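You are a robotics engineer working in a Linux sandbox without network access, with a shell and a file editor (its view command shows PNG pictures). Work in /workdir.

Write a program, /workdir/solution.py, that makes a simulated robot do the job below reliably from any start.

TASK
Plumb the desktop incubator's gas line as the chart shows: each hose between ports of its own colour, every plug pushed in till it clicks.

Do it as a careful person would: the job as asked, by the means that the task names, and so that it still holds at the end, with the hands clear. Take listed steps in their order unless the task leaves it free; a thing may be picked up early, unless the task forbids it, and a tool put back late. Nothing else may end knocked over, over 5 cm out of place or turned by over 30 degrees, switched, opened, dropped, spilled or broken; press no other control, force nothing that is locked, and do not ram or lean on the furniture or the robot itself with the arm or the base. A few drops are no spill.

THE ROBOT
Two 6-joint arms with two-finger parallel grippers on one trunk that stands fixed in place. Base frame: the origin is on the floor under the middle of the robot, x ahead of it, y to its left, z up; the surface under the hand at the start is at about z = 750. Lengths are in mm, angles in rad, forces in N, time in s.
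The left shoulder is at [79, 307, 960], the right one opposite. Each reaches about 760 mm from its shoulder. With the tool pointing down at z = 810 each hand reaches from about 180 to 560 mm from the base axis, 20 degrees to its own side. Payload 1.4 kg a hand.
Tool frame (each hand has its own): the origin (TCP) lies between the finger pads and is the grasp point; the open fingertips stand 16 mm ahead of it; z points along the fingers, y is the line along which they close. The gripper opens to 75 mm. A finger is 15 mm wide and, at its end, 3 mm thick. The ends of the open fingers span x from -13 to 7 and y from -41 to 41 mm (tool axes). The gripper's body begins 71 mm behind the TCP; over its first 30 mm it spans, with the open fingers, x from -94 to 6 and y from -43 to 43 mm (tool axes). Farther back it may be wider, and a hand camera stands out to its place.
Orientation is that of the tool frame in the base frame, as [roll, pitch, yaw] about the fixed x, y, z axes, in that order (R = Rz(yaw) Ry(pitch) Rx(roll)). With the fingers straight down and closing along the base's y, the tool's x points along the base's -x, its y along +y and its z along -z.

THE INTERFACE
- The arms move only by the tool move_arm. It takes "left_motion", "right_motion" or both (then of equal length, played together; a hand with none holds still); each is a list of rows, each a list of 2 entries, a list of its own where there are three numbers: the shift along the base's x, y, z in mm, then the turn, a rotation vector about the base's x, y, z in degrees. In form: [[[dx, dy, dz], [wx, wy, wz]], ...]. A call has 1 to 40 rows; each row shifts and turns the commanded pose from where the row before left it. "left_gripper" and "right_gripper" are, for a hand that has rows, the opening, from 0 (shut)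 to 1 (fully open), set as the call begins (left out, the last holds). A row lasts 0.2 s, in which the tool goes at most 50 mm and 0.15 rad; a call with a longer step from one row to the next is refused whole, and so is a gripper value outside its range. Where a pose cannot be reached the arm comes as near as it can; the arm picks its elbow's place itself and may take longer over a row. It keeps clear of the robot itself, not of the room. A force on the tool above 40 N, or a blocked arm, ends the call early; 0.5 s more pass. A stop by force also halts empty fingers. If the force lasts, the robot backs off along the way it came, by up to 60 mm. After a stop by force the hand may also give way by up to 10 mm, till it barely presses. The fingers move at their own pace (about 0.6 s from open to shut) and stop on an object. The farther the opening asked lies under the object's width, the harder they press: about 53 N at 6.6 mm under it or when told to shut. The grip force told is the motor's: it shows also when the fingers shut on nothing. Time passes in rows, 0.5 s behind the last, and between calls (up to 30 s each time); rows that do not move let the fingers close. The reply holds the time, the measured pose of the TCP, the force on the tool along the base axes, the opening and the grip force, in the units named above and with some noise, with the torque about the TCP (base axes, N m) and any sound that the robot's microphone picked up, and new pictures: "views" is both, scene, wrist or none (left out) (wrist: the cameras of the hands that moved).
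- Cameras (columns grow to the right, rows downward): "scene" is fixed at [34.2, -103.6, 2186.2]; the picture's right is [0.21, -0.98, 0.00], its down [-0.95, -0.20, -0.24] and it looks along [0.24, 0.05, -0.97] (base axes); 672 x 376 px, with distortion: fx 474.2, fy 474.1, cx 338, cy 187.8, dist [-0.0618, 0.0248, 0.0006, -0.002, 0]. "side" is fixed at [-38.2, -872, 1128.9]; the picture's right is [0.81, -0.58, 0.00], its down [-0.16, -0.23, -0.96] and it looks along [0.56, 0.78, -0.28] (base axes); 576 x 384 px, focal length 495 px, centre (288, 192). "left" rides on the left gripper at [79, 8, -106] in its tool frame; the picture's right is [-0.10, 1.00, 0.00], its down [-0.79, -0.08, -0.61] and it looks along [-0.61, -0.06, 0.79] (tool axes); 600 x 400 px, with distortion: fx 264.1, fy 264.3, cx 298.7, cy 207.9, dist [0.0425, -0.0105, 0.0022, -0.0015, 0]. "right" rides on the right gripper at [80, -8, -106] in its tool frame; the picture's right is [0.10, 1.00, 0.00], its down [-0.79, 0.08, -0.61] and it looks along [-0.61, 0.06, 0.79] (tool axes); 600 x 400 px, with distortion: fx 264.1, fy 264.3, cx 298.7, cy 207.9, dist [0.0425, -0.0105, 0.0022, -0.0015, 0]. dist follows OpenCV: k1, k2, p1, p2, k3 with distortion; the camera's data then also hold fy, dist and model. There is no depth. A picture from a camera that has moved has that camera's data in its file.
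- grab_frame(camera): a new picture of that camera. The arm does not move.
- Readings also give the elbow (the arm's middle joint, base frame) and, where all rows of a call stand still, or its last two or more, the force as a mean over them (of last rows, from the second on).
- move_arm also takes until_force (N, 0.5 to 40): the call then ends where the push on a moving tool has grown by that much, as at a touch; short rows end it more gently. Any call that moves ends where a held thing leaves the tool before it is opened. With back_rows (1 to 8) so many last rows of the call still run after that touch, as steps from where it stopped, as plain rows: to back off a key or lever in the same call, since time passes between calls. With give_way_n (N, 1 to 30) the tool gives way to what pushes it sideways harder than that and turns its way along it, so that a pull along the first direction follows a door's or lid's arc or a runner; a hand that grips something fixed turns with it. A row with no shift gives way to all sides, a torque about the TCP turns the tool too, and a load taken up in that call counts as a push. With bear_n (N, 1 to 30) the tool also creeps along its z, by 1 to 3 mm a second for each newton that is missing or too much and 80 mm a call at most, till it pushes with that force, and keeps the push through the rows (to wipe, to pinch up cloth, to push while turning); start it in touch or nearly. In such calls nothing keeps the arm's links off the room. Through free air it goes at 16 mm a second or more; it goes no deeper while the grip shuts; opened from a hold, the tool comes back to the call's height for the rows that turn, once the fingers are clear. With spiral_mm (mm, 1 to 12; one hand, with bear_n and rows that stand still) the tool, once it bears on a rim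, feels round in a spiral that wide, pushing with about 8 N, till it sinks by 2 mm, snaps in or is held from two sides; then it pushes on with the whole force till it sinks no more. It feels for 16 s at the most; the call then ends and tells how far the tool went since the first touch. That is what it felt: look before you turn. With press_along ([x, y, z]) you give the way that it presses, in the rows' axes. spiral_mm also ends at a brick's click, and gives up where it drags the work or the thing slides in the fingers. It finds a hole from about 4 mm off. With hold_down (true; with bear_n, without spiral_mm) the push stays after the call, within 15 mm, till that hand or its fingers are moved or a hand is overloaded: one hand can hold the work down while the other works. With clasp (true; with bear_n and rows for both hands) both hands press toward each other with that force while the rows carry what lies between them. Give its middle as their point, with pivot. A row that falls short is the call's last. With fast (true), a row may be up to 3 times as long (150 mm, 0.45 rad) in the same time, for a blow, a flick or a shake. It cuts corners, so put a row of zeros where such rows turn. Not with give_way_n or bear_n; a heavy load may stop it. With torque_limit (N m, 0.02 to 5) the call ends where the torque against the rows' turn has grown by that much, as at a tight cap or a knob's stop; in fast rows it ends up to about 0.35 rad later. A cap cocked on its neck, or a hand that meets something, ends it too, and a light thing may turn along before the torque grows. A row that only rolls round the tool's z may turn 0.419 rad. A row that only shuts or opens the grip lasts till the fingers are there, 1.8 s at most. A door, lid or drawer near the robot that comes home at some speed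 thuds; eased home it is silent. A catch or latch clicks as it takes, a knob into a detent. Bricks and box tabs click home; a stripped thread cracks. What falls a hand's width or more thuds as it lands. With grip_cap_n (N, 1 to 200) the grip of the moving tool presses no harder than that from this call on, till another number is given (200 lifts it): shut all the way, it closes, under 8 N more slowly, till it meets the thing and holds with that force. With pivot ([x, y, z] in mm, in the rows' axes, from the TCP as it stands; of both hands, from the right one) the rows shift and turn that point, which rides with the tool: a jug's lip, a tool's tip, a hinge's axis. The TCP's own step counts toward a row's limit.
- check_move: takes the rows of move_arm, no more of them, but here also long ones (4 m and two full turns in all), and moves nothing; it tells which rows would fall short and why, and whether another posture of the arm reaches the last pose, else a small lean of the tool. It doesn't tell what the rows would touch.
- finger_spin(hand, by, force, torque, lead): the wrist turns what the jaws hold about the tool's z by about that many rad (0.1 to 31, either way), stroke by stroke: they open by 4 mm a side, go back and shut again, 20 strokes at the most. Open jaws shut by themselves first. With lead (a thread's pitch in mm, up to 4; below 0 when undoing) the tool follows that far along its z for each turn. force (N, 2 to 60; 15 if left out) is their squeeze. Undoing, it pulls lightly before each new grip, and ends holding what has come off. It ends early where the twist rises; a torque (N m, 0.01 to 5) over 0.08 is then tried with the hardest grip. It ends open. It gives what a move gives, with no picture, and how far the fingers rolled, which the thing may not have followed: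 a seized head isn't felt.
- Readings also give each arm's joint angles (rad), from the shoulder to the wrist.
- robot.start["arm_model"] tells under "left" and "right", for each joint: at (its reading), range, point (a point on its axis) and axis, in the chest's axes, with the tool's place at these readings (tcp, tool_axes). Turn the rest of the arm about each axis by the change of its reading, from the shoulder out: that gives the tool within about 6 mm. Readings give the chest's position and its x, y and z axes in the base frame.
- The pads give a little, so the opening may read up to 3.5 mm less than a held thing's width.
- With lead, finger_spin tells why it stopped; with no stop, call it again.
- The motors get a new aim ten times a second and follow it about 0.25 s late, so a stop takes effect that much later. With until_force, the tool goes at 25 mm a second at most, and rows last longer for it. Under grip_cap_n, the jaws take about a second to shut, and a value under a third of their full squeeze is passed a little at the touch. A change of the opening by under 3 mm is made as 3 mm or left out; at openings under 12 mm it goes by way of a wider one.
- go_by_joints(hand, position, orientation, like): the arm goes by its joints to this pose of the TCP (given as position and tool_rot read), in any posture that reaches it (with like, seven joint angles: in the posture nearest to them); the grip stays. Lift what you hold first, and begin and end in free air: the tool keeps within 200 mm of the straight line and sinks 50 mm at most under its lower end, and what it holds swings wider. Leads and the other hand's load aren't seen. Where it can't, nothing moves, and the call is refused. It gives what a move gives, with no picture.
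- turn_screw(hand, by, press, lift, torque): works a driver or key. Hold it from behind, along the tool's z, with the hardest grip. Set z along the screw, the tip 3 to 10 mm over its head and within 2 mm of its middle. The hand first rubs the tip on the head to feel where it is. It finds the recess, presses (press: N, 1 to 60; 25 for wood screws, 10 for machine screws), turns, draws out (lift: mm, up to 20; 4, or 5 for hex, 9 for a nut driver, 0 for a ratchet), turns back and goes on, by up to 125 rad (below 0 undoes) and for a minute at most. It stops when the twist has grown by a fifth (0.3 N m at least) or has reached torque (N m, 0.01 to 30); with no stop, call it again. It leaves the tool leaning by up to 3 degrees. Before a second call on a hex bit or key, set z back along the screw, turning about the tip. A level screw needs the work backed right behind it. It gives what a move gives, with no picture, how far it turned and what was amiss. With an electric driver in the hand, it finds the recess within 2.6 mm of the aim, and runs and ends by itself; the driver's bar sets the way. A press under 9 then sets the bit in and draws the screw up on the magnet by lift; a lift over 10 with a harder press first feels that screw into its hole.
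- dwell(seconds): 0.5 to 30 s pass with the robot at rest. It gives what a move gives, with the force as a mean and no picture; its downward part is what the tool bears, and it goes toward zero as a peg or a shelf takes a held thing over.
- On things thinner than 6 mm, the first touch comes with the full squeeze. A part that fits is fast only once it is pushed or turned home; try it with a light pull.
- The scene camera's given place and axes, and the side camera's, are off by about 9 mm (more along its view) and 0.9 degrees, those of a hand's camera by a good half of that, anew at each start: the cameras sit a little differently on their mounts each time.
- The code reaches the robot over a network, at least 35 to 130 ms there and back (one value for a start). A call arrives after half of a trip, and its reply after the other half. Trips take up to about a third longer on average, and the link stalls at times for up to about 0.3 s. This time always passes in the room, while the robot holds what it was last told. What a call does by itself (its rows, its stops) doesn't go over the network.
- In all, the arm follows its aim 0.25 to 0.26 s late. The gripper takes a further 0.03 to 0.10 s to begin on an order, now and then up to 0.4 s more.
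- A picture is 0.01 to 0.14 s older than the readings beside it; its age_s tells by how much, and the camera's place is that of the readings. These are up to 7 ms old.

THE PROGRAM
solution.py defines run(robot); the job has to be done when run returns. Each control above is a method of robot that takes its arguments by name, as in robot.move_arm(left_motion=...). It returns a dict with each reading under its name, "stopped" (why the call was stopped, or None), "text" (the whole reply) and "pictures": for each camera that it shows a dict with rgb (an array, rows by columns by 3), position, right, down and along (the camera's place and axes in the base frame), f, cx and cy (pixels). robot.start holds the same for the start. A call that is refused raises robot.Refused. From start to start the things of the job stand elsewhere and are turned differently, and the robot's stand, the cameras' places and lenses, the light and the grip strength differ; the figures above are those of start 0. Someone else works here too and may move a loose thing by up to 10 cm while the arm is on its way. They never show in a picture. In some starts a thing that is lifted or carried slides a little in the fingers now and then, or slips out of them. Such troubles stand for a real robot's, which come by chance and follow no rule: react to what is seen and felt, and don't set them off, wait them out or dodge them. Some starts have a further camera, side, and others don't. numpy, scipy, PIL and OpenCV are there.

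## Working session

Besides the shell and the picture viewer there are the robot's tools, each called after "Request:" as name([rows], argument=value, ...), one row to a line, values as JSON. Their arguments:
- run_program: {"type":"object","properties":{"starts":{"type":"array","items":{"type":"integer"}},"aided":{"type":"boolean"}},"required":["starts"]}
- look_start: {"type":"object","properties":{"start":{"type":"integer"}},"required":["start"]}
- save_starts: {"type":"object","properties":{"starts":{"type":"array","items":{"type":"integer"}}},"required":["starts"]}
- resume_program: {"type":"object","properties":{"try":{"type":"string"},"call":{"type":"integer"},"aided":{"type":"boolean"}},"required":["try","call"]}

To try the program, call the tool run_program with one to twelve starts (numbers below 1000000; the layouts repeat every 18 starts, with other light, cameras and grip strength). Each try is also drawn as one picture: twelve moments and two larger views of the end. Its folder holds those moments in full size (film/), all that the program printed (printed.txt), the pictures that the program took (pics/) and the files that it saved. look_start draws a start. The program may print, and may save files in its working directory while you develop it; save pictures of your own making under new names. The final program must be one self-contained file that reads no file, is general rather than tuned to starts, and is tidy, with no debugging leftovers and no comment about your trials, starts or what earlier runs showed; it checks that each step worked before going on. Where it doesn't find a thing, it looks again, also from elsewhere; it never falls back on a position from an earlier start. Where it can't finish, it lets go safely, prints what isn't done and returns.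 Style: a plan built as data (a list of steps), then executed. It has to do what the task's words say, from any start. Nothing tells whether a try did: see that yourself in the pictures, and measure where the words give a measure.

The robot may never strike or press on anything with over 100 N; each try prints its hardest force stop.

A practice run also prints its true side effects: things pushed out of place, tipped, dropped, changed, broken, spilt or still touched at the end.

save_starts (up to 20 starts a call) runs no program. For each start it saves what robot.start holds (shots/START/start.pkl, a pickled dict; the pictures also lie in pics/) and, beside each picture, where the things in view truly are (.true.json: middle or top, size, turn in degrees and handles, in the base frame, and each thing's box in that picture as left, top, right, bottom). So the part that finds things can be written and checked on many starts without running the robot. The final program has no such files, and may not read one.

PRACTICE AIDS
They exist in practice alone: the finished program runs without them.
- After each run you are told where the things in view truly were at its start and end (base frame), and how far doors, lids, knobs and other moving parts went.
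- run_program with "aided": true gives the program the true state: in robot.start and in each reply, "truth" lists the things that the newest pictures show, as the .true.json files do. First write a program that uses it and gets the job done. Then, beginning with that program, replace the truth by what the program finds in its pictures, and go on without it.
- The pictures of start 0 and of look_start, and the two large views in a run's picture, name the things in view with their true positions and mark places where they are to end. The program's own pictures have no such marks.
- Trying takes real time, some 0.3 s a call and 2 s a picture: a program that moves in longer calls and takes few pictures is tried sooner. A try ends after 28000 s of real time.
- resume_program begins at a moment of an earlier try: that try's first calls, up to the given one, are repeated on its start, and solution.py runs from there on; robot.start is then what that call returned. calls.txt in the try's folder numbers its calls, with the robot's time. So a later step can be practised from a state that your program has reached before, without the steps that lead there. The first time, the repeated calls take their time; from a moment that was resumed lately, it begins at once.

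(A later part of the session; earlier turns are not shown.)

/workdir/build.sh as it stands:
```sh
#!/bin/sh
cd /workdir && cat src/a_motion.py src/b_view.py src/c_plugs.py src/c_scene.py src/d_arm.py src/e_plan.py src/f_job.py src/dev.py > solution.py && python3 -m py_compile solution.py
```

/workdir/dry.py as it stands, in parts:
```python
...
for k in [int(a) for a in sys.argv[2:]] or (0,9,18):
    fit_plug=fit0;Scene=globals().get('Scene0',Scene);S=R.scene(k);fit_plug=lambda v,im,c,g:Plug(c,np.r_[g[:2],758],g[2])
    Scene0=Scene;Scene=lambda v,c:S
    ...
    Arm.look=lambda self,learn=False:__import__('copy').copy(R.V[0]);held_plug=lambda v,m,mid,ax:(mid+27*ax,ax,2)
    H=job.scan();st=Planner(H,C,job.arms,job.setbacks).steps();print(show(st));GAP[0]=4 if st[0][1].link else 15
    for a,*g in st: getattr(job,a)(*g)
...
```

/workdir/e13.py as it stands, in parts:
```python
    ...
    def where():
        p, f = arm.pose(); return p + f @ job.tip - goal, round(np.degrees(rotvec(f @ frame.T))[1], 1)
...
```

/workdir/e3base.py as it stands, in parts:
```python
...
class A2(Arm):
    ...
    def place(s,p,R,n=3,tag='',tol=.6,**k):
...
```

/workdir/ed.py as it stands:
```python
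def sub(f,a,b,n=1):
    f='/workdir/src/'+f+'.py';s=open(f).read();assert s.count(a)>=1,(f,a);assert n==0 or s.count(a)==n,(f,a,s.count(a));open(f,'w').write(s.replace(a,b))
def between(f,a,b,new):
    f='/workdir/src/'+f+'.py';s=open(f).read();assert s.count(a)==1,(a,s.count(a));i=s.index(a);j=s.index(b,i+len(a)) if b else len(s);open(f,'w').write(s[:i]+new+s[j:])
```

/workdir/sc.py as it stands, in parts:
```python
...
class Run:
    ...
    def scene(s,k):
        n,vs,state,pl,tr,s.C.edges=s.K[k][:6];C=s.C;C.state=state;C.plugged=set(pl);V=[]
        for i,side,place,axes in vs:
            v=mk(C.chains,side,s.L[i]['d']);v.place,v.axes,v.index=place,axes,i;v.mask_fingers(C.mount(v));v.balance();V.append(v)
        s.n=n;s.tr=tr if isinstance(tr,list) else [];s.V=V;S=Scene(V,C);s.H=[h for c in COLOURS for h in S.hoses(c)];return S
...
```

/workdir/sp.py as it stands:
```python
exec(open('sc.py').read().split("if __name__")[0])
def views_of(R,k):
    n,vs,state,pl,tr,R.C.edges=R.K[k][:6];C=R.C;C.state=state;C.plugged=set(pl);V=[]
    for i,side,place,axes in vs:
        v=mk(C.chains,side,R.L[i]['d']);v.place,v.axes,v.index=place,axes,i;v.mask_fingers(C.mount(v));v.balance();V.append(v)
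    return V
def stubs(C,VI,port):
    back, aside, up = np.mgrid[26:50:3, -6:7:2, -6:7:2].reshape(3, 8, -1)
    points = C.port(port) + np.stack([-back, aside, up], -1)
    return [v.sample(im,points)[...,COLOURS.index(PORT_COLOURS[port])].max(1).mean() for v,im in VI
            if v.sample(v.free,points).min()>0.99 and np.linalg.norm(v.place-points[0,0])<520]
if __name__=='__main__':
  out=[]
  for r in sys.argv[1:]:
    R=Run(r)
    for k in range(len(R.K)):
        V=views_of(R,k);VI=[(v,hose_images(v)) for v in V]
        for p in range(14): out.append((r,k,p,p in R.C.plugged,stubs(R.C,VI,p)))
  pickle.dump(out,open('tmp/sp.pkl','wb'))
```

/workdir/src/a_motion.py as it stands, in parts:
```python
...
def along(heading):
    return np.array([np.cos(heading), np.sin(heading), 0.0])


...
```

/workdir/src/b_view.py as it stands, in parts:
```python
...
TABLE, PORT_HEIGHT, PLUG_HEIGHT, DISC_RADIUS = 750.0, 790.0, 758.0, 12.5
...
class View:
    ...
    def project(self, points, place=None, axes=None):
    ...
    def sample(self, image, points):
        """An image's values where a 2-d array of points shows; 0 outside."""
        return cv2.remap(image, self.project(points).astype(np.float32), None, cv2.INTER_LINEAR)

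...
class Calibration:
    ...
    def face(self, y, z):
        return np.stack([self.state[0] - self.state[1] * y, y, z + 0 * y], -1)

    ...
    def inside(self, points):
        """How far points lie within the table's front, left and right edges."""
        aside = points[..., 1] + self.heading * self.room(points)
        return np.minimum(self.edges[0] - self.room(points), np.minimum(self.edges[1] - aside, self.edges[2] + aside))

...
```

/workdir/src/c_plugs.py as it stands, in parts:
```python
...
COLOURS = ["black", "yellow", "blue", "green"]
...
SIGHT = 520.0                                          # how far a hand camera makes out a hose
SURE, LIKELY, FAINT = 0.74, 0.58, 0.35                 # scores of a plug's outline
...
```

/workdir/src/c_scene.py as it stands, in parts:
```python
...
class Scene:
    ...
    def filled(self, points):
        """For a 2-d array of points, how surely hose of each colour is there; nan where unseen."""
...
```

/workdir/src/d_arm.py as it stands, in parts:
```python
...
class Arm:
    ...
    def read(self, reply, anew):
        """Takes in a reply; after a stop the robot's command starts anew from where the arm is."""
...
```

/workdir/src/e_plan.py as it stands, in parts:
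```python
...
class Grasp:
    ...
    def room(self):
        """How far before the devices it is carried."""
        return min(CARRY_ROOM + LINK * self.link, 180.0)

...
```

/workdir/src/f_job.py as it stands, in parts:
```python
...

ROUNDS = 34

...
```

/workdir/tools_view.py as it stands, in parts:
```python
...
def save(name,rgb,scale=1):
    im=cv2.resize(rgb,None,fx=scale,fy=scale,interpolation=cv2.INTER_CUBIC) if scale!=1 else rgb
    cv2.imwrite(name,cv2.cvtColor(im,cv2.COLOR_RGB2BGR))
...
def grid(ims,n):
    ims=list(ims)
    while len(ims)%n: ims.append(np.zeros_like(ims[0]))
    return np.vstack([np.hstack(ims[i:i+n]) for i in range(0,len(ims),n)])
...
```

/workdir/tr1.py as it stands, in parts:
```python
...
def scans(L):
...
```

View /workdir/tmp/a.png

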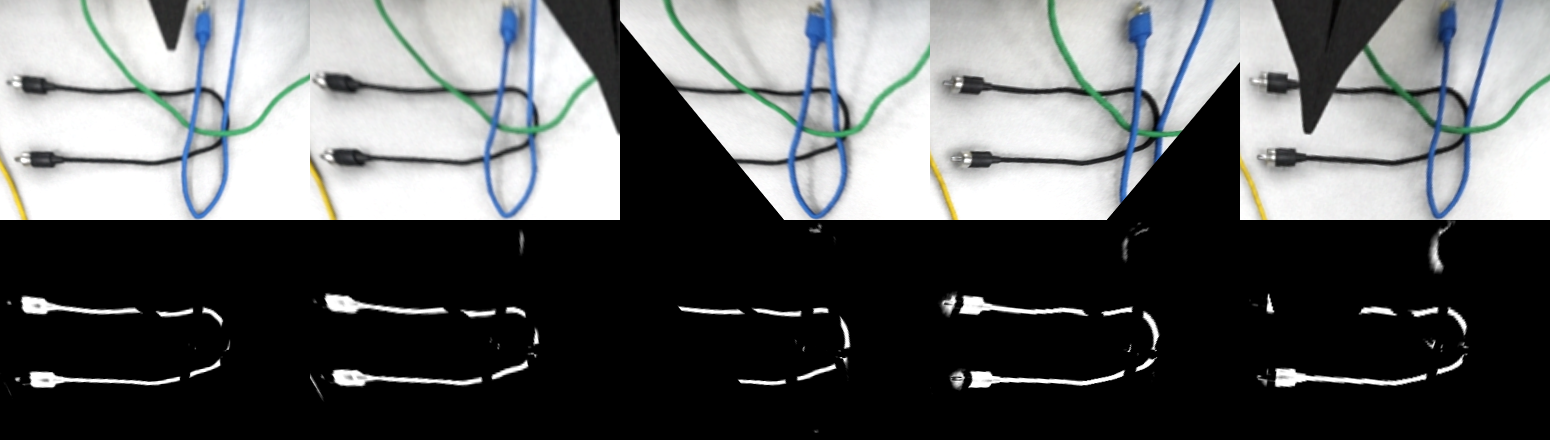

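```bash
cd /workdir && python3 - <<'E'
from ed import *
between('c_scene','    def filled(self','    def plug_shown','''    def filled(self, points):
        """For a 2-d array of points, how surely hose of each colour is there; nan where unseen.

        One picture has to show that colour there, and all the others some hose, which may hide it.
        """
        most, count = np.zeros((*points.shape[:2], len(COLOURS)), np.float32), np.zeros(points.shape[:2])
        least = most + 1
        for view, images in self.widened:
            ray = points - view.place.astype(np.float32)
            foot = view.place[:2] + ray[..., :2] * ((TABLE - view.place[2]) / ray[..., 2:])
            near = (np.einsum("...i,...i", ray, ray) < SIGHT ** 2) & (self.calibration.room(foot) > 2)
            if near.any():
                box = ndimage.find_objects(near.astype(np.int8))[0]
                pixels = view.project(points[box]).astype(np.float32)
                seen = near[box] & (cv2.remap(view.free, pixels, None, cv2.INTER_LINEAR) > 0.99)
                values = cv2.remap(images, pixels, None, cv2.INTER_LINEAR)
                np.minimum(values[..., 0], 0.5, out=values[..., 0], where=self.calibration.inside(foot[box]) < 4)   # the floor is dark
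                np.maximum(most[box], values, out=most[box], where=seen[..., None])
                np.maximum(values, 0.6 * reduce(np.maximum, cv2.split(values))[..., None], out=values)
                np.minimum(least[box], values, out=least[box], where=seen[..., None])
                count[box] += seen
        return np.where((count > (points[..., 2] > PLUG_HEIGHT))[..., None], np.minimum(least, most), np.nan)

''')
E
./build.sh; cat > allsc.py <<'E'
exec(open('sc.py').read().split("if __name__")[0])
for r in sys.argv[1:]:
    R=Run(r);o=[];t=time.time()
    for k in range(0,len(R.K),2):
        S=R.scene(k);c=sum(S.costs.values(),[]);o.append(f"{max(c)}{'!'*(7-len(c))}{'?'*sum(p.score<LIKELY for h in R.H for p in h.plugs)}")
    print(r,' '.join(o),round((time.time()-t)/len(o),1))
E
python3 allsc.py 023_start{2,4,6,7} > tmp/o1 & python3 allsc.py 023_start{8,9,12,15}; wait; cat tmp/o1
```

```text
023_start8 8 8 20? 5 7 6 6 6 6 6 6 5 5 5 10 7 7 8.3
023_start9 8 8 12 21 21 23 21 7 4 4 6 3 7.4
023_start12 7 7 6 6 6 7 5 5 9 9 5 4 7.4
023_start15 7 7 5 8 6 13 7 6 6 8.4
023_start2 9 10 9 10 10 9 10 9 5 5 5 6 4 4 7.7
023_start4 24 23 27 27 22 11 10 4 4 8.2
023_start6 8 8 8 8 8 8 8 8 7 5 5 5 5 7.8
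023_start7 6 6 5 30?? 38?? 40? 30? 30? 30? 32? 41? 32? 39? 50 50 30? 37? 9.6
```

```bash
cd /workdir && python3 sc.py 023_start8 4 5 && cp tmp/a.png tmp/b.png && python3 sc.py 023_start9 6 10 && cp tmp/a.png tmp/c.png && python3 sc.py 023_start4 0 6 && python3 -c "
import cv2,numpy as np
cv2.imwrite('tmp/a.png',np.vstack([cv2.imread(f'tmp/{n}.png') for n in 'bca']))"; sed -i 's/fit_plug=lambda v,im,c,g:Plug(c,np.r_\[g\[:2\],758\],g\[2\])/refit_plug=lambda v,p:replace(p,score=1,dip=.17*(k%2))/; s/st=Planner(H,C,job.arms,job.setbacks).steps()/job.planner=Planner(H,C,job.arms,job.setbacks);st=job.planner.steps()/' dry.py; python3 dry.py 023_start8 0 5 11 27
```

```text
[('take', ('left', [474.0, 340.0], -6, 0, 32, 31.0, False)), ('seat', 1, np.float64(0.0))]
[('take', ('right', [395.0, -230.0], 11, 0, 32, 31.0, False)), ('seat', 10, np.float64(0.0))]
[('take', ('left', [482.0, -58.0], 24, 0, 32, 31.0, False)), ('seat', 5, 0.0)]
[('take', ('right', [403.0, 33.0], 77, 3, 32, 20.0, False)), ('lay', ('right', [375.0, 39.0], 17, 3, 32, 20.0, False))]
calls 106 rows 903 []
```

View /workdir/tmp/a.png

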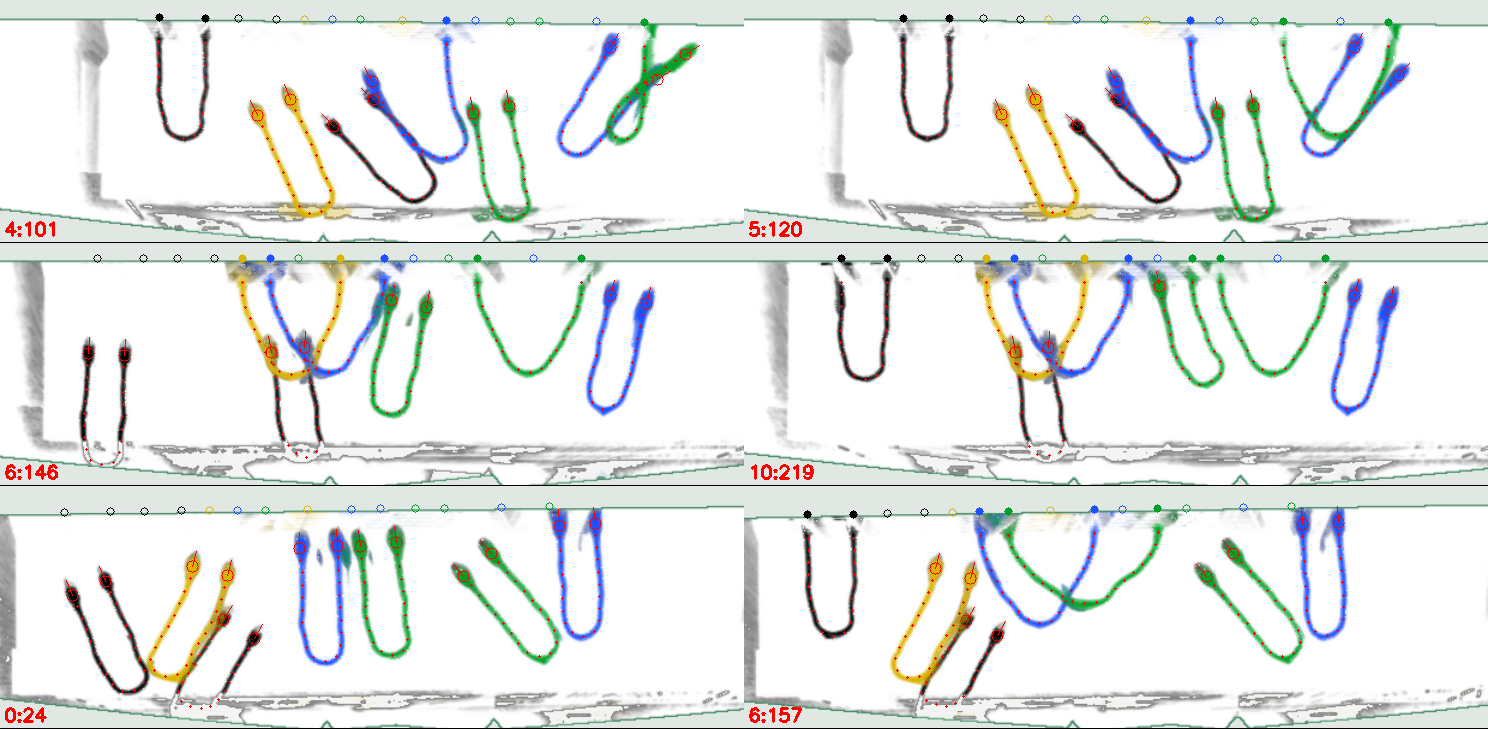

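```bash
cd /workdir && sed -i 's/^ROUNDS = 34/ROUNDS = 40/' src/f_job.py && ./build.sh
```

```text
(no output)
```

Request:
run_program(starts=[18,19,25,29,31,32,34,35])

```text
start 18: the program ran to its end; ended at 1268 s after 416 calls; force stops 0; side effects: none; picture: runs/024_start18/film.png
truly, at the start (base frame, mm): black gas hose middle [296.0, 367.0, 753.0]; black hose plug middle [410.0, 384.0, 758.0], turned -97.0 degrees; black hose plug middle [404.0, 325.0, 758.0], turned -97.0 degrees; black gas hose middle [252.0, 131.0, 753.0]; black hose plug middle [361.0, 94.0, 758.0], turned -124.0 degrees; black hose plug middle [328.0, 44.0, 758.0], turned -124.0 degrees; yellow gas hose middle [349.0, 232.0, 753.0]; yellow hose plug middle [465.0, 207.0, 758.0], turned -117.0 degrees; yellow hose plug middle [438.0, 153.0, 758.0], turned -117.0 degrees; blue gas hose middle [349.0, -29.0, 753.0]; blue hose plug middle [467.0, -14.0, 758.0], turned -97.0 degrees; blue hose plug middle [460.0, -74.0, 758.0], turned -97.0 degrees; green gas hose middle [255.0, -294.0, 753.0]; green hose plug middle [360.0, -246.0, 758.0], turned -80.0 degrees; green hose plug middle [370.0, -305.0, 758.0], turned -80.0 degrees; blue gas hose middle [330.0, -429.0, 753.0]
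truly, at the end (base frame, mm): black gas hose middle [376.0, 317.0, 769.0]; black hose plug middle [485.0, 355.0, 789.0], turned -90.0 degrees; black hose plug middle [485.0, 278.0, 789.0], turned -89.0 degrees; black gas hose middle [375.0, 192.0, 769.0]; black hose plug middle [485.0, 222.0, 789.0], turned -90.0 degrees; black hose plug middle [485.0, 160.0, 789.0], turned -89.0 degrees; yellow gas hose middle [377.0, 32.0, 771.0]; yellow hose plug middle [486.0, 113.0, 790.0], turned -89.0 degrees; yellow hose plug middle [485.0, -50.0, 789.0], turned -91.0 degrees; blue gas hose middle [380.0, -27.0, 770.0]; blue hose plug middle [486.0, 67.0, 789.0], turned -89.0 degrees; blue hose plug middle [485.0, -123.0, 789.0], turned -91.0 degrees; green gas hose middle [394.0, -103.0, 776.0]; green hose plug middle [486.0, 20.0, 790.0], turned -89.0 degrees; green hose plug middle [486.0, -229.0, 790.0], turned -90.0 degrees; blue gas hose middle [386.0, -274.0, 769.0]
open: []
real 1896 cpu 327 MB 235

start 19: the program ran to its end; ended at 1290 s after 432 calls; force stops 2, the hardest at 40 N; side effects: none; picture: runs/024_start19/film.png
truly, at the start (base frame, mm): black gas hose middle [356.0, 394.0, 753.0]; black hose plug middle [470.0, 375.0, 758.0], turned -115.0 degrees; black hose plug middle [445.0, 320.0, 758.0], turned -115.0 degrees; black gas hose middle [298.0, 77.0, 756.0]; black hose plug middle [375.0, 157.0, 758.0], turned -61.0 degrees; black hose plug middle [406.0, 120.0, 759.0], turned -52.0 degrees; yellow gas hose middle [332.0, 223.0, 753.0]; yellow hose plug middle [444.0, 262.0, 758.0], turned -85.0 degrees; yellow hose plug middle [449.0, 202.0, 758.0], turned -85.0 degrees; blue gas hose middle [312.0, 45.0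, 755.0]; blue hose plug middle [432.0, 39.0, 758.0], turned -110.0 degrees; blue hose plug middle [404.0, -39.0, 758.0], turned -120.0 degrees; green gas hose middle [332.0, -58.0, 753.0]; green hose plug middle [446.0, -80.0, 758.0], turned -116.0 degrees; green hose plug middle [420.0, -134.0, 758.0], turned -116.0 degrees; blue gas hose middle [361.0, -438.0, 753.0]
truly, at the end (base frame, mm): black gas hose middle [426.0, 365.0, 771.0]; black hose plug middle [536.0, 405.0, 790.0], turned -90.0 degrees; black hose plug middle [536.0, 328.0, 790.0], turned -90.0 degrees; black gas hose middle [426.0, 247.0, 771.0]; black hose plug middle [536.0, 272.0, 790.0], turned -90.0 degrees; black hose plug middle [535.0, 210.0, 789.0], turned -89.0 degrees; yellow gas hose middle [427.0, 82.0, 770.0]; yellow hose plug middle [535.0, 163.0, 789.0], turned -90.0 degrees; yellow hose plug middle [536.0, 0.0, 790.0], turned -91.0 degrees; blue gas hose middle [431.0, 23.0, 770.0]; blue hose plug middle [536.0, 117.0, 790.0], turned -89.0 degrees; blue hose plug middle [536.0, -73.0, 790.0], turned -91.0 degrees; green gas hose middle [444.0, -55.0, 776.0]; green hose plug middle [536.0, 70.0, 790.0], turned -89.0 degrees; green hose plug middle [536.0, -179.0, 790.0], turned -91.0 degrees; blue gas hose middle [435.0, -221.0, 775.0]
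open: []
real 1973 cpu 320 MB 237

start 25: the program ran to its end; ended at 2052 s after 665 calls; force stops 3, the hardest at 40 N; side effects: none; picture: runs/024_start25/film.png
truly, at the start (base frame, mm): black gas hose middle [364.0, 514.0, 753.0]; black hose plug middle [480.0, 517.0, 758.0], turned -104.0 degrees; black hose plug middle [465.0, 459.0, 758.0], turned -104.0 degrees; black gas hose middle [355.0, 227.0, 753.0]; black hose plug middle [466.0, 261.0, 758.0], turned -88.0 degrees; black hose plug middle [468.0, 201.0, 758.0], turned -88.0 degrees; yellow gas hose middle [315.0, 383.0, 753.0]; yellow hose plug middle [432.0, 363.0, 758.0], turned -115.0 degrees; yellow hose plug middle [407.0, 308.0, 758.0], turned -115.0 degrees; blue gas hose middle [299.0, 29.0, 753.0]; blue hose plug middle [374.0, 123.0, 758.0], turned -55.0 degrees; blue hose plug middle [406.0, 77.0, 758.0], turned -50.0 degrees; green gas hose middle [368.0, 23.0, 755.0]; green hose plug middle [482.0, 3.0, 758.0], turned -117.0 degrees; green hose plug middle [457.0, -53.0, 758.0], turned -116.0 degrees; blue gas hose middle [412.0, -414.0, 753.0]
truly, at the end (base frame, mm): black gas hose middle [426.0, 467.0, 771.0]; black hose plug middle [536.0, 505.0, 790.0], turned -90.0 degrees; black hose plug middle [536.0, 428.0, 790.0], turned -90.0 degrees; black gas hose middle [426.0, 341.0, 771.0]; black hose plug middle [536.0, 372.0, 790.0], turned -90.0 degrees; black hose plug middle [535.0, 310.0, 789.0], turned -89.0 degrees; yellow gas hose middle [432.0, 150.0, 782.0]; yellow hose plug middle [535.0, 262.0, 790.0], turned -86.0 degrees; yellow hose plug middle [535.0, 99.0, 790.0], turned -87.0 degrees; blue gas hose middle [407.0, 163.0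, 769.0]; blue hose plug middle [535.0, 217.0, 789.0], turned -89.0 degrees; blue hose plug middle [438.0, 169.0, 763.0], turned 9.0 degrees; green gas hose middle [445.0, 42.0, 773.0]; green hose plug middle [535.0, 169.0, 790.0], turned -87.0 degrees; green hose plug middle [535.0, -78.0, 790.0], turned -93.0 degrees; blue gas hose middle [435.0, -122.0, 771.0]
open: ['humidifier A IN']
real 2894 cpu 551 MB 235

start 29: the program ran to its end; ended at 1744 s after 578 calls; force stops 1, the hardest at 40 N; side effects: none; picture: runs/024_start29/film.png
truly, at the start (base frame, mm): black gas hose middle [348.0, 319.0, 753.0]; black hose plug middle [442.0, 387.0, 758.0], turned -69.0 degrees; black hose plug middle [463.0, 331.0, 758.0], turned -69.0 degrees; black gas hose middle [258.0, 86.0, 757.0]; black hose plug middle [366.0, 61.0, 758.0], turned 86.0 degrees; black hose plug middle [350.0, 35.0, 760.0], turned 51.0 degrees; yellow gas hose middle [292.0, 151.0, 753.0]; yellow hose plug middle [383.0, 224.0, 758.0], turned -66.0 degrees; yellow hose plug middle [410.0, 173.0, 758.0], turned -67.0 degrees; blue gas hose middle [260.0, -18.0, 753.0]; blue hose plug middle [378.0, -6.0, 758.0], turned -99.0 degrees; blue hose plug middle [369.0, -66.0, 758.0], turned -99.0 degrees; green gas hose middle [279.0, -143.0, 753.0]; green hose plug middle [394.0, -131.0, 758.0], turned -99.0 degrees; green hose plug middle [385.0, -190.0, 758.0], turned -99.0 degrees; blue gas hose middle [341.0, -501.0, 753.0]
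truly, at the end (base frame, mm): black gas hose middle [376.0, 317.0, 770.0]; black hose plug middle [486.0, 355.0, 790.0], turned -90.0 degrees; black hose plug middle [485.0, 278.0, 789.0], turned -90.0 degrees; black gas hose middle [376.0, 193.0, 774.0]; black hose plug middle [485.0, 160.0, 789.0], turned 91.0 degrees; black hose plug middle [485.0, 222.0, 789.0], turned 89.0 degrees; yellow gas hose middle [378.0, 26.0, 773.0]; yellow hose plug middle [486.0, 113.0, 790.0], turned -89.0 degrees; yellow hose plug middle [485.0, -50.0, 790.0], turned -90.0 degrees; blue gas hose middle [380.0, -26.0, 769.0]; blue hose plug middle [485.0, 66.0, 790.0], turned -87.0 degrees; blue hose plug middle [485.0, -123.0, 789.0], turned -91.0 degrees; green gas hose middle [393.0, -104.0, 774.0]; green hose plug middle [485.0, 19.0, 790.0], turned -88.0 degrees; green hose plug middle [485.0, -228.0, 790.0], turned -93.0 degrees; blue gas hose middle [385.0, -284.0, 774.0]
open: []
real 2614 cpu 421 MB 235

start 31: the program ran to its end; ended at 1082 s after 349 calls; force stops 0; side effects: none; picture: runs/024_start31/film.png
truly, at the start (base frame, mm): black gas hose middle [355.0, 372.0, 753.0]; black hose plug middle [457.0, 426.0, 758.0], turned -77.0 degrees; black hose plug middle [471.0, 367.0, 758.0], turned -77.0 degrees; black gas hose middle [363.0, 129.0, 753.0]; black hose plug middle [470.0, 173.0, 758.0], turned -83.0 degrees; black hose plug middle [478.0, 113.0, 758.0], turned -83.0 degrees; yellow gas hose middle [285.0, 153.0, 755.0]; yellow hose plug middle [396.0, 194.0, 758.0], turned -84.0 degrees; yellow hose plug middle [402.0, 139.0, 758.0], turned -85.0 degrees; blue gas hose middle [366.0, -2.0, 753.0]; blue hose plug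 middle [485.0, 2.0, 758.0], turned -103.0 degrees; blue hose plug middle [472.0, -56.0, 758.0], turned -103.0 degrees; green gas hose middle [349.0, -161.0, 753.0]; green hose plug middle [448.0, -101.0, 758.0], turned -73.0 degrees; green hose plug middle [465.0, -158.0, 758.0], turned -73.0 degrees; blue gas hose middle [409.0, -431.0, 753.0]
truly, at the end (base frame, mm): black gas hose middle [426.0, 369.0, 770.0]; black hose plug middle [536.0, 405.0, 790.0], turned -90.0 degrees; black hose plug middle [535.0, 328.0, 789.0], turned -90.0 degrees; black gas hose middle [426.0, 242.0, 772.0]; black hose plug middle [536.0, 272.0, 790.0], turned -90.0 degrees; black hose plug middle [536.0, 210.0, 790.0], turned -90.0 degrees; yellow gas hose middle [427.0, 79.0, 772.0]; yellow hose plug middle [536.0, 163.0, 789.0], turned -90.0 degrees; yellow hose plug middle [536.0, 0.0, 790.0], turned -90.0 degrees; blue gas hose middle [430.0, 23.0, 769.0]; blue hose plug middle [535.0, 117.0, 789.0], turned -89.0 degrees; blue hose plug middle [536.0, -73.0, 790.0], turned -91.0 degrees; green gas hose middle [443.0, -54.0, 773.0]; green hose plug middle [535.0, 69.0, 790.0], turned -87.0 degrees; green hose plug middle [535.0, -178.0, 790.0], turned -92.0 degrees; blue gas hose middle [435.0, -220.0, 777.0]
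open: []
real 1570 cpu 285 MB 237

start 32: the program ran to its end; ended at 1075 s after 371 calls; force stops 6, the hardest at 40 N; side effects: none; picture: runs/024_start32/film.png
truly, at the start (base frame, mm): black gas hose middle [393.0, 407.0, 753.0]; black hose plug middle [497.0, 459.0, 758.0], turned -78.0 degrees; black hose plug middle [509.0, 401.0, 758.0], turned -78.0 degrees; black gas hose middle [371.0, 141.0, 753.0]; black hose plug middle [477.0, 187.0, 758.0], turned -82.0 degrees; black hose plug middle [486.0, 128.0, 758.0], turned -82.0 degrees; yellow gas hose middle [297.0, 257.0, 753.0]; yellow hose plug middle [410.0, 293.0, 758.0], turned -86.0 degrees; yellow hose plug middle [413.0, 233.0, 758.0], turned -86.0 degrees; blue gas hose middle [379.0, 19.0, 753.0]; blue hose plug middle [492.0, 58.0, 758.0], turned -85.0 degrees; blue hose plug middle [496.0, -2.0, 758.0], turned -86.0 degrees; green gas hose middle [291.0, -67.0, 753.0]; green hose plug middle [407.0, -58.0, 758.0], turned -101.0 degrees; green hose plug middle [395.0, -117.0, 758.0], turned -101.0 degrees; blue gas hose middle [374.0, -305.0, 753.0]
truly, at the end (base frame, mm): black gas hose middle [426.0, 417.0, 772.0]; black hose plug middle [536.0, 455.0, 789.0], turned -90.0 degrees; black hose plug middle [535.0, 378.0, 791.0], turned -90.0 degrees; black gas hose middle [425.0, 291.0, 770.0]; black hose plug middle [535.0, 322.0, 789.0], turned -90.0 degrees; black hose plug middle [535.0, 260.0, 789.0], turned -90.0 degrees; yellow gas hose middle [427.0, 130.0, 770.0]; yellow hose plug middle [535.0, 213.0, 789.0], turned -90.0 degrees; yellow hose plug middle [535.0, 50.0, 789.0], turned -91.0 degrees; blue gas hose middle [431.0, 73.0, 771.0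]; blue hose plug middle [536.0, 167.0, 790.0], turned -90.0 degrees; blue hose plug middle [536.0, -23.0, 790.0], turned -91.0 degrees; green gas hose middle [443.0, -4.0, 775.0]; green hose plug middle [535.0, 119.0, 790.0], turned -88.0 degrees; green hose plug middle [536.0, -129.0, 790.0], turned -91.0 degrees; blue gas hose middle [435.0, -171.0, 775.0]
open: []
real 1579 cpu 246 MB 236

start 34: the program ran to its end; ended at 1192 s after 399 calls; force stops 5, the hardest at 44 N; side effects: none; picture: runs/024_start34/film.png
truly, at the start (base frame, mm): black gas hose middle [248.0, 421.0, 753.0]; black hose plug middle [360.0, 449.0, 758.0], turned -90.0 degrees; black hose plug middle [360.0, 389.0, 758.0], turned -91.0 degrees; black gas hose middle [255.0, 189.0, 753.0]; black hose plug middle [370.0, 186.0, 758.0], turned -105.0 degrees; black hose plug middle [354.0, 128.0, 758.0], turned -107.0 degrees; yellow gas hose middle [266.0, 335.0, 753.0]; yellow hose plug middle [385.0, 324.0, 758.0], turned -110.0 degrees; yellow hose plug middle [364.0, 268.0, 758.0], turned -110.0 degrees; blue gas hose middle [327.0, 128.0, 755.0]; blue hose plug middle [444.0, 117.0, 758.0], turned -108.0 degrees; blue hose plug middle [427.0, 67.0, 758.0], turned -108.0 degrees; green gas hose middle [294.0, -97.0, 755.0]; green hose plug middle [401.0, -42.0, 758.0], turned -74.0 degrees; green hose plug middle [399.0, -83.0, 758.0], turned -64.0 degrees; blue gas hose middle [296.0, -306.0, 753.0]
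truly, at the end (base frame, mm): black gas hose middle [376.0, 417.0, 769.0]; black hose plug middle [485.0, 455.0, 789.0], turned -90.0 degrees; black hose plug middle [485.0, 378.0, 789.0], turned -90.0 degrees; black gas hose middle [380.0, 271.0, 771.0]; black hose plug middle [485.0, 322.0, 789.0], turned -89.0 degrees; black hose plug middle [486.0, 260.0, 790.0], turned -89.0 degrees; yellow gas hose middle [382.0, 153.0, 778.0]; yellow hose plug middle [486.0, 213.0, 790.0], turned -91.0 degrees; yellow hose plug middle [486.0, 50.0, 790.0], turned -91.0 degrees; blue gas hose middle [380.0, 72.0, 770.0]; blue hose plug middle [485.0, 166.0, 789.0], turned -88.0 degrees; blue hose plug middle [486.0, -23.0, 790.0], turned -91.0 degrees; green gas hose middle [394.0, -5.0, 774.0]; green hose plug middle [486.0, 119.0, 790.0], turned -88.0 degrees; green hose plug middle [486.0, -129.0, 790.0], turned -91.0 degrees; blue gas hose middle [386.0, -173.0, 772.0]
open: []
real 1885 cpu 282 MB 236

start 35: the program ran to its end; ended at 1795 s after 587 calls; force stops 0; side effects: none; picture: runs/024_start35/film.png
truly, at the start (base frame, mm): black gas hose middle [294.0, 436.0, 753.0]; black hose plug middle [409.0, 441.0, 758.0], turned -102.0 degrees; black hose plug middle [397.0, 383.0, 758.0], turned -102.0 degrees; black gas hose middle [257.0, 61.0, 757.0]; black hose plug middle [339.0, 143.0, 758.0], turned -60.0 degrees; black hose plug middle [368.0, 92.0, 759.0], turned -61.0 degrees; yellow gas hose middle [297.0, 263.0, 753.0]; yellow hose plug middle [416.0, 255.0, 758.0], turned -108.0 degrees; yellow hose plug middle [397.0, 198.0, 758.0], turned -108.0 degrees; blue gas hose middle [271.0, 35.0, 753.0]; blue hose plug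 middle [395.0, 33.0, 758.0], turned -104.0 degrees; blue hose plug middle [369.0, -22.0, 758.0], turned -101.0 degrees; green gas hose middle [253.0, -80.0, 753.0]; green hose plug middle [364.0, -111.0, 758.0], turned -121.0 degrees; green hose plug middle [334.0, -163.0, 758.0], turned -121.0 degrees; blue gas hose middle [342.0, -363.0, 753.0]
truly, at the end (base frame, mm): black gas hose middle [375.0, 367.0, 769.0]; black hose plug middle [484.0, 405.0, 789.0], turned -90.0 degrees; black hose plug middle [485.0, 328.0, 789.0], turned -89.0 degrees; black gas hose middle [375.0, 241.0, 770.0]; black hose plug middle [486.0, 272.0, 789.0], turned -89.0 degrees; black hose plug middle [485.0, 210.0, 789.0], turned -90.0 degrees; yellow gas hose middle [361.0, -28.0, 768.0]; yellow hose plug middle [444.0, 22.0, 761.0], turned -73.0 degrees; yellow hose plug middle [485.0, -1.0, 790.0], turned -88.0 degrees; blue gas hose middle [383.0, 21.0, 770.0]; blue hose plug middle [486.0, 117.0, 790.0], turned -89.0 degrees; blue hose plug middle [486.0, -73.0, 790.0], turned -91.0 degrees; green gas hose middle [395.0, -52.0, 773.0]; green hose plug middle [486.0, 70.0, 790.0], turned -89.0 degrees; green hose plug middle [486.0, -179.0, 790.0], turned -91.0 degrees; blue gas hose middle [385.0, -221.0, 776.0]
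open: ['splitter TEST']
real 2556 cpu 498 MB 234
```

```bash
cd /workdir && sed -i 's/^print("\\n".join(O))/O=[re.sub(r"STOP stopped in row \\d+ \\(\\w+ hand\\): the force on the tool passed its ?l?i?","STOP",o).replace(" gap 20","") for o in O]\nprint("\\n".join(O))/' nn.py; for r in 25 35; do python3 nn.py 024_start$r -s | cut -c1-130 | awk '{print NR-2 $0}' | tail -n +9; echo; done
```

```text
7[178] blue R [451 -175] -45 lean 0/dip20 X("in way")
8[192] blue R [451 -175] -45 lean 16 LAY [462 -207 ] -34
9[209] blue R [466 -203] -49 >iA P26 P31*
10[230] black L [449 259] 2 pre0.81 >fOUT P26*
11[248] black L [462 213] -43 pre0.89 >sIN P26 P31 P36 L28 P26*
12[276] blue L [379 159] 67 pre0.68 g4 X(hold)
13[292] blue L [380 150] 109 link 8 flip lean 0 g3 LAY [460 26] 17
14[309] blue L [396 159] 45 >sA -50 P26*
15[327] blue L [432 139] 78 link 7 g2 LAY [485 56 ] -34
16[344] blue L [431 136] 74 link 5 g3 LAY [460 28 ] -34
17[361] blue L [449 140] 39 link 4 g2 LAY [460 28 ] -34
18[378] blue L [443 146] 56 link 6 g3 LAY [460 28 ] -34
19[395] blue L [436 159] 71 link 5 lean 0 g3 LAY [460 41] -17
20[414] blue L [436 136] 57 link 5 lean 0 g3 LAY [485 42 ] -34
21[431] blue L [442 156] 84 link 7 lean 0 g3 LAY [485 84 ] -34
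22[448] blue L [432 222] 99 link 4 g2 LAY [485 55] -17
23[465] yellow L [389 309] -22 link 5 lean 0 g3 LAY [460 44 ] 0
24[483] yellow L [460 61] -16 >gas check IN -100 P26 P31*
25[507] yellow L [368 309] 68 link 3 g3 LAY [429 262] 34
26[524] yellow L [433 270] 42 >sTEST P26*
27[542] blue L [442 157] 84 link 6 g3 LAY [461 27] -34
28[567] blue R [427 157 ] 94 link 4 g4 LAY [485 27] -17 X(held back)
29[584] blue L [430 171] 97 flip lean 16 LAY [396 -15] 34 X(held back)

7[166] blue R [387 -50] -56 >hA IN P26*
8[183] green R [362 -123] -32 >sB P26*
9[203] green R [342 -144] -79 lean 0 LAY [385 -143 ] -34
10[221] green R [393 -143] -64 >hB IN P26 P31*
11[242] blue R [462 -396] -15 link 4 lean 0 X("in way")
12[256] blue R [462 -396] -17 link 3 g3 LAY [383 -203] 34
13[273] blue R [383 -215] 54 >hA OUT L35 P26*
14[292] blue R [397 -315] -48 >iA L38 P26*
15[311] yellow L [406 182] -18 link 7 lean 0 g3 LAY [444 -34] -34
16[327] yellow L [443 116] 31 link 8 lean 0 g3 LAY [444 -21] 0
17[344] yellow R [396 92] 58 link 8 lean 0 g3 LAY [444 -34] -34
18[360] yellow R [446 141] 64 link 9 lean 0 g3 LAY [416 -118] -34
19[377] yellow L [370 86] 79 link 5 lean 0 X("in way")
20[390] yellow L [370 88] 81 lean 0 LAY [355 7] -34
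21[408] yellow L [351 14] -23 >gas check IN P26*
22[428] yellow L [440 79] 21 gap 26 g5 X(hold)
23[452] yellow R [458 83] 22 link 3 g3 LAY [446 -3 ] 17
24[469] yellow L [449 -1] 21 link 7 flip lean 0 X("in way")
```

```bash
cd /workdir && tail -4 runs/024_start25/notes.txt; tail -3 runs/024_start35/notes.txt; python3 sc.py 024_start25 12 14 15 18 23 27 28 30 && cp tmp/a.png tmp/b.png && python3 sc.py 024_start35 15 22 23 25 && python3 -c "
import cv2,numpy as np
cv2.imwrite('tmp/a.png',np.vstack([cv2.imread(f'tmp/{n}.png') for n in 'ba']))"
```

```text
[656]    costs []
[664]    hoses {'black': [7, 6], 'yellow': [6], 'blue': [10, 2], 'green': [6, 3]} 1.0
[664]    order 8:1.0
[664]    costs []
[586]    hoses {'black': [3, 3], 'yellow': [6], 'blue': [3, 2], 'green': [3, 3]} 1.0
[586]    order 4:1.0
[586]    costs []
```

View /workdir/tmp/a.png

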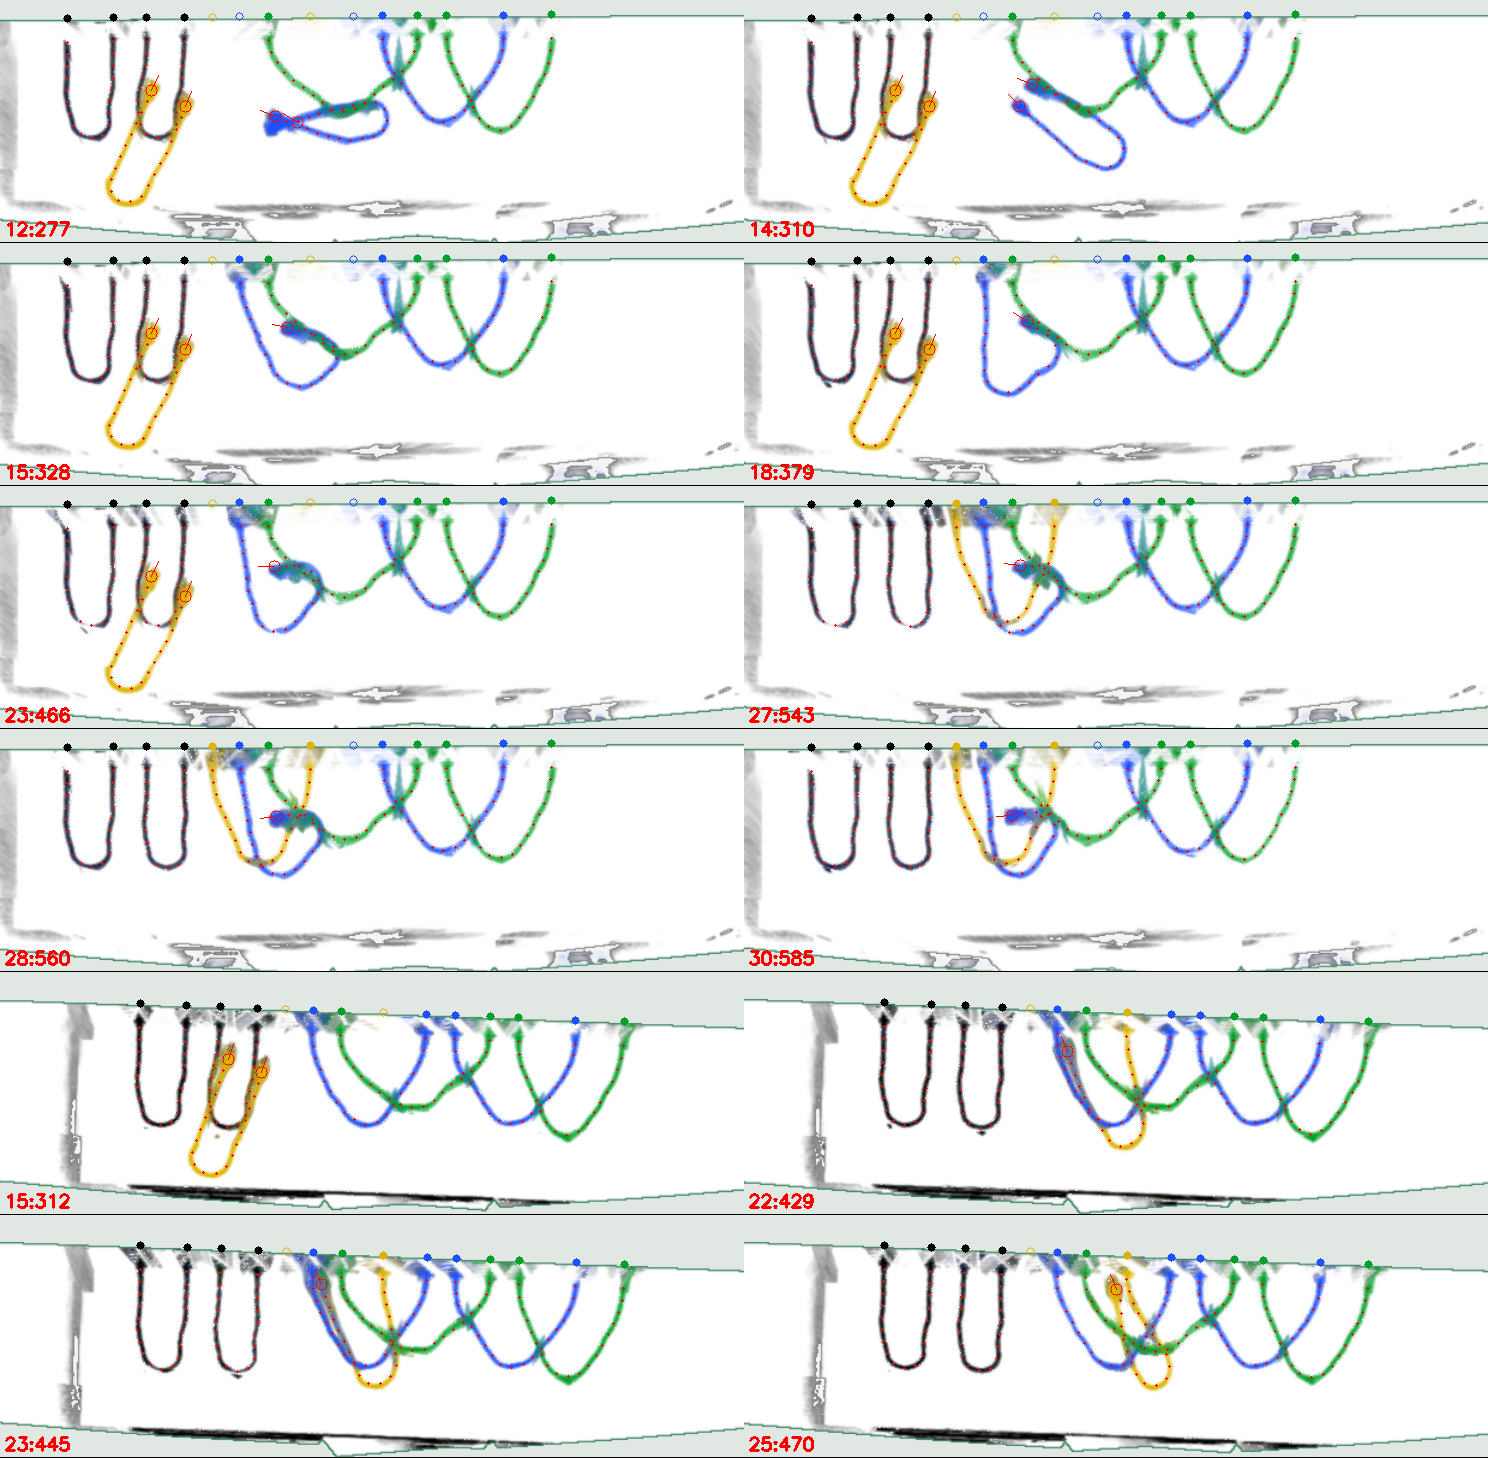

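```bash
cd /workdir && cat > cz.py <<'E'
# crops of scan views round a place: cz.py RUN x y scans...
exec(open('sp.py').read().split("\nif __name__")[0])
R=Run(sys.argv[1]);P=np.array([float(sys.argv[2]),float(sys.argv[3]),760]);ims=[]
for k in map(int,sys.argv[4:]):
    V=views_of(R,k);g=P+np.stack([*np.mgrid[-70:71:10,-90:91:10],np.zeros((15,19))],-1)
    v=max(V,key=lambda v:v.sample(v.free,g).mean()-np.linalg.norm(v.place-P)/1500);c=v.project(P);s=np.linalg.norm(v.place-P)/150
    im=cv2.warpAffine(np.clip(v.rgb*230,0,255).astype(np.uint8),np.array([[s,0,185-s*c[0]],[0,s,130-s*c[1]]]),(370,260),flags=cv2.INTER_CUBIC);im=up(im);cv2.putText(im,str(k),(4,250),0,.7,(255,0,0),2);ims.append(im)
save('tmp/a.png',grid(ims,4))
E
python3 cz.py 024_start25 430 120 14 15 16 17 18 21 23 31; head -1 runs/024_start*/notes.txt | grep survey | cut -c1-80
```

```text
[15] survey 14 [510.8   0.  356.9] [302. 454. 700.]
[15] survey 14 [541.9  -0.  403.9] [310. 504. 700.]
[15] survey 14 [547.7   0.  507.6] [310. 606. 642.]
[15] survey 14 [504.8   0.  357.2] [302. 458. 700.]
[15] survey 14 [540.3   0.  418.2] [306. 518. 700.]
[15] survey 14 [538.3  -0.  442.5] [312. 542. 700.]
[15] survey 14 [507.6  -0.  439.2] [302. 538. 700.]
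[15] survey 14 [507.6  -0.  385. ] [400. 482. 700.]
```

View /workdir/tmp/a.png

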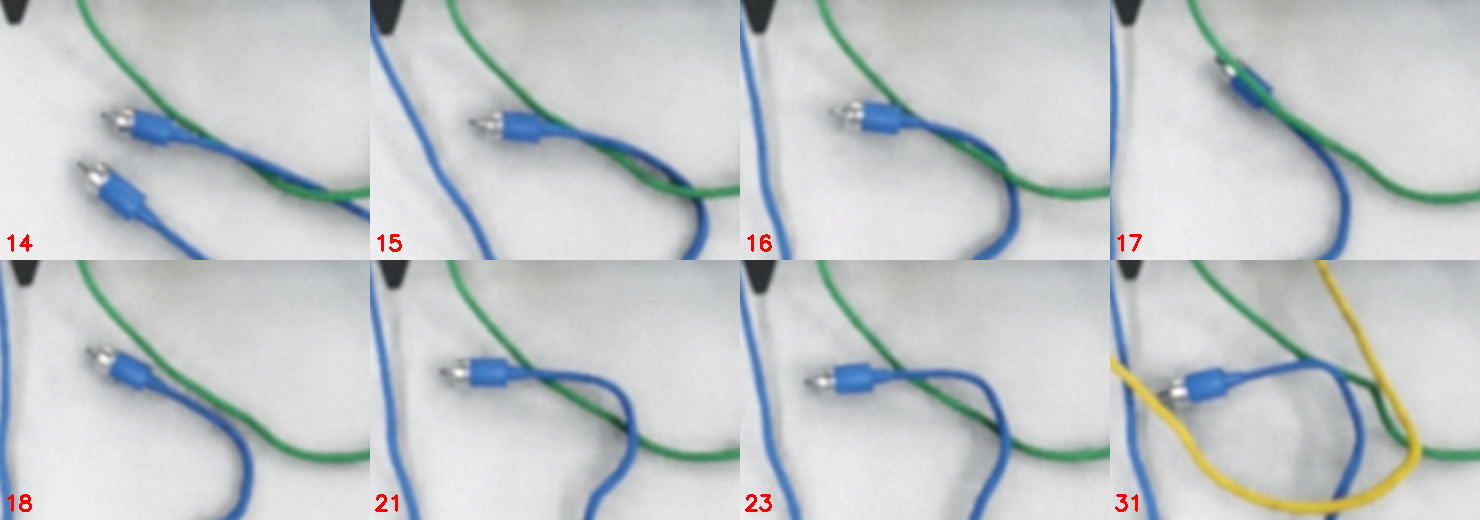

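```bash
cd /workdir && cat > eg.py <<'E'
exec(open('sp.py').read().split("\nif __name__")[0])
for r in ['024_start%d'%s for s in (35,34,29,19,25)]+['023_start%d'%s for s in (2,4,6)]:
    R=Run(r);V=views_of(R,0);C=R.C;room,aside=np.mgrid[280:361:4,-350:351:2];P=C.face(aside,TABLE)-room[...,None]*along(C.heading)
    lv=np.array([np.where(v.sample(v.free,P)>.99,v.sample(v.rgb,P).max(2),np.nan) for v in V])
    print(r,C.edges[0],' '.join('%3.0f'%x for x in 100*np.nanmedian(lv,(0,2))))
E
python3 eg.py 2>/dev/null
```

```text
024_start35 400.0  93  92  90  88  86  61  27  27  29  47  52  57  61  62 nan nan nan nan nan nan nan
024_start34 302.0  94  93  92  90  88  87  24  25  28  42  47  49  52  56  57  55 nan nan nan nan nan
024_start29 302.0  95  94  92  90  88  85  24  21  32  42  50  54  57  59  60  61 nan nan nan nan nan
024_start19 310.0  97  98  98  98  98  99  75  63  58  50  49  48  45  39  42  46  46  46  48  49  52
024_start25 310.0 100 100 100 100 100  87  71  64  58  51  50  52  49  43  47  51  50  49  49  51  51
023_start2 310.0  98  98  99 100 100 100  78  63  60  50  54  51  42  48  49  48  49  49  50  51  51
023_start4 306.0 100 100 100 100 100  98  72  59  45  45  48  37  35  43  43  43  44  45  47  52  53
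023_start6 312.0  98  98  98  99  98  96  75  60  63  55  48  52  54  52  47  47  51  51  51  51  51
```

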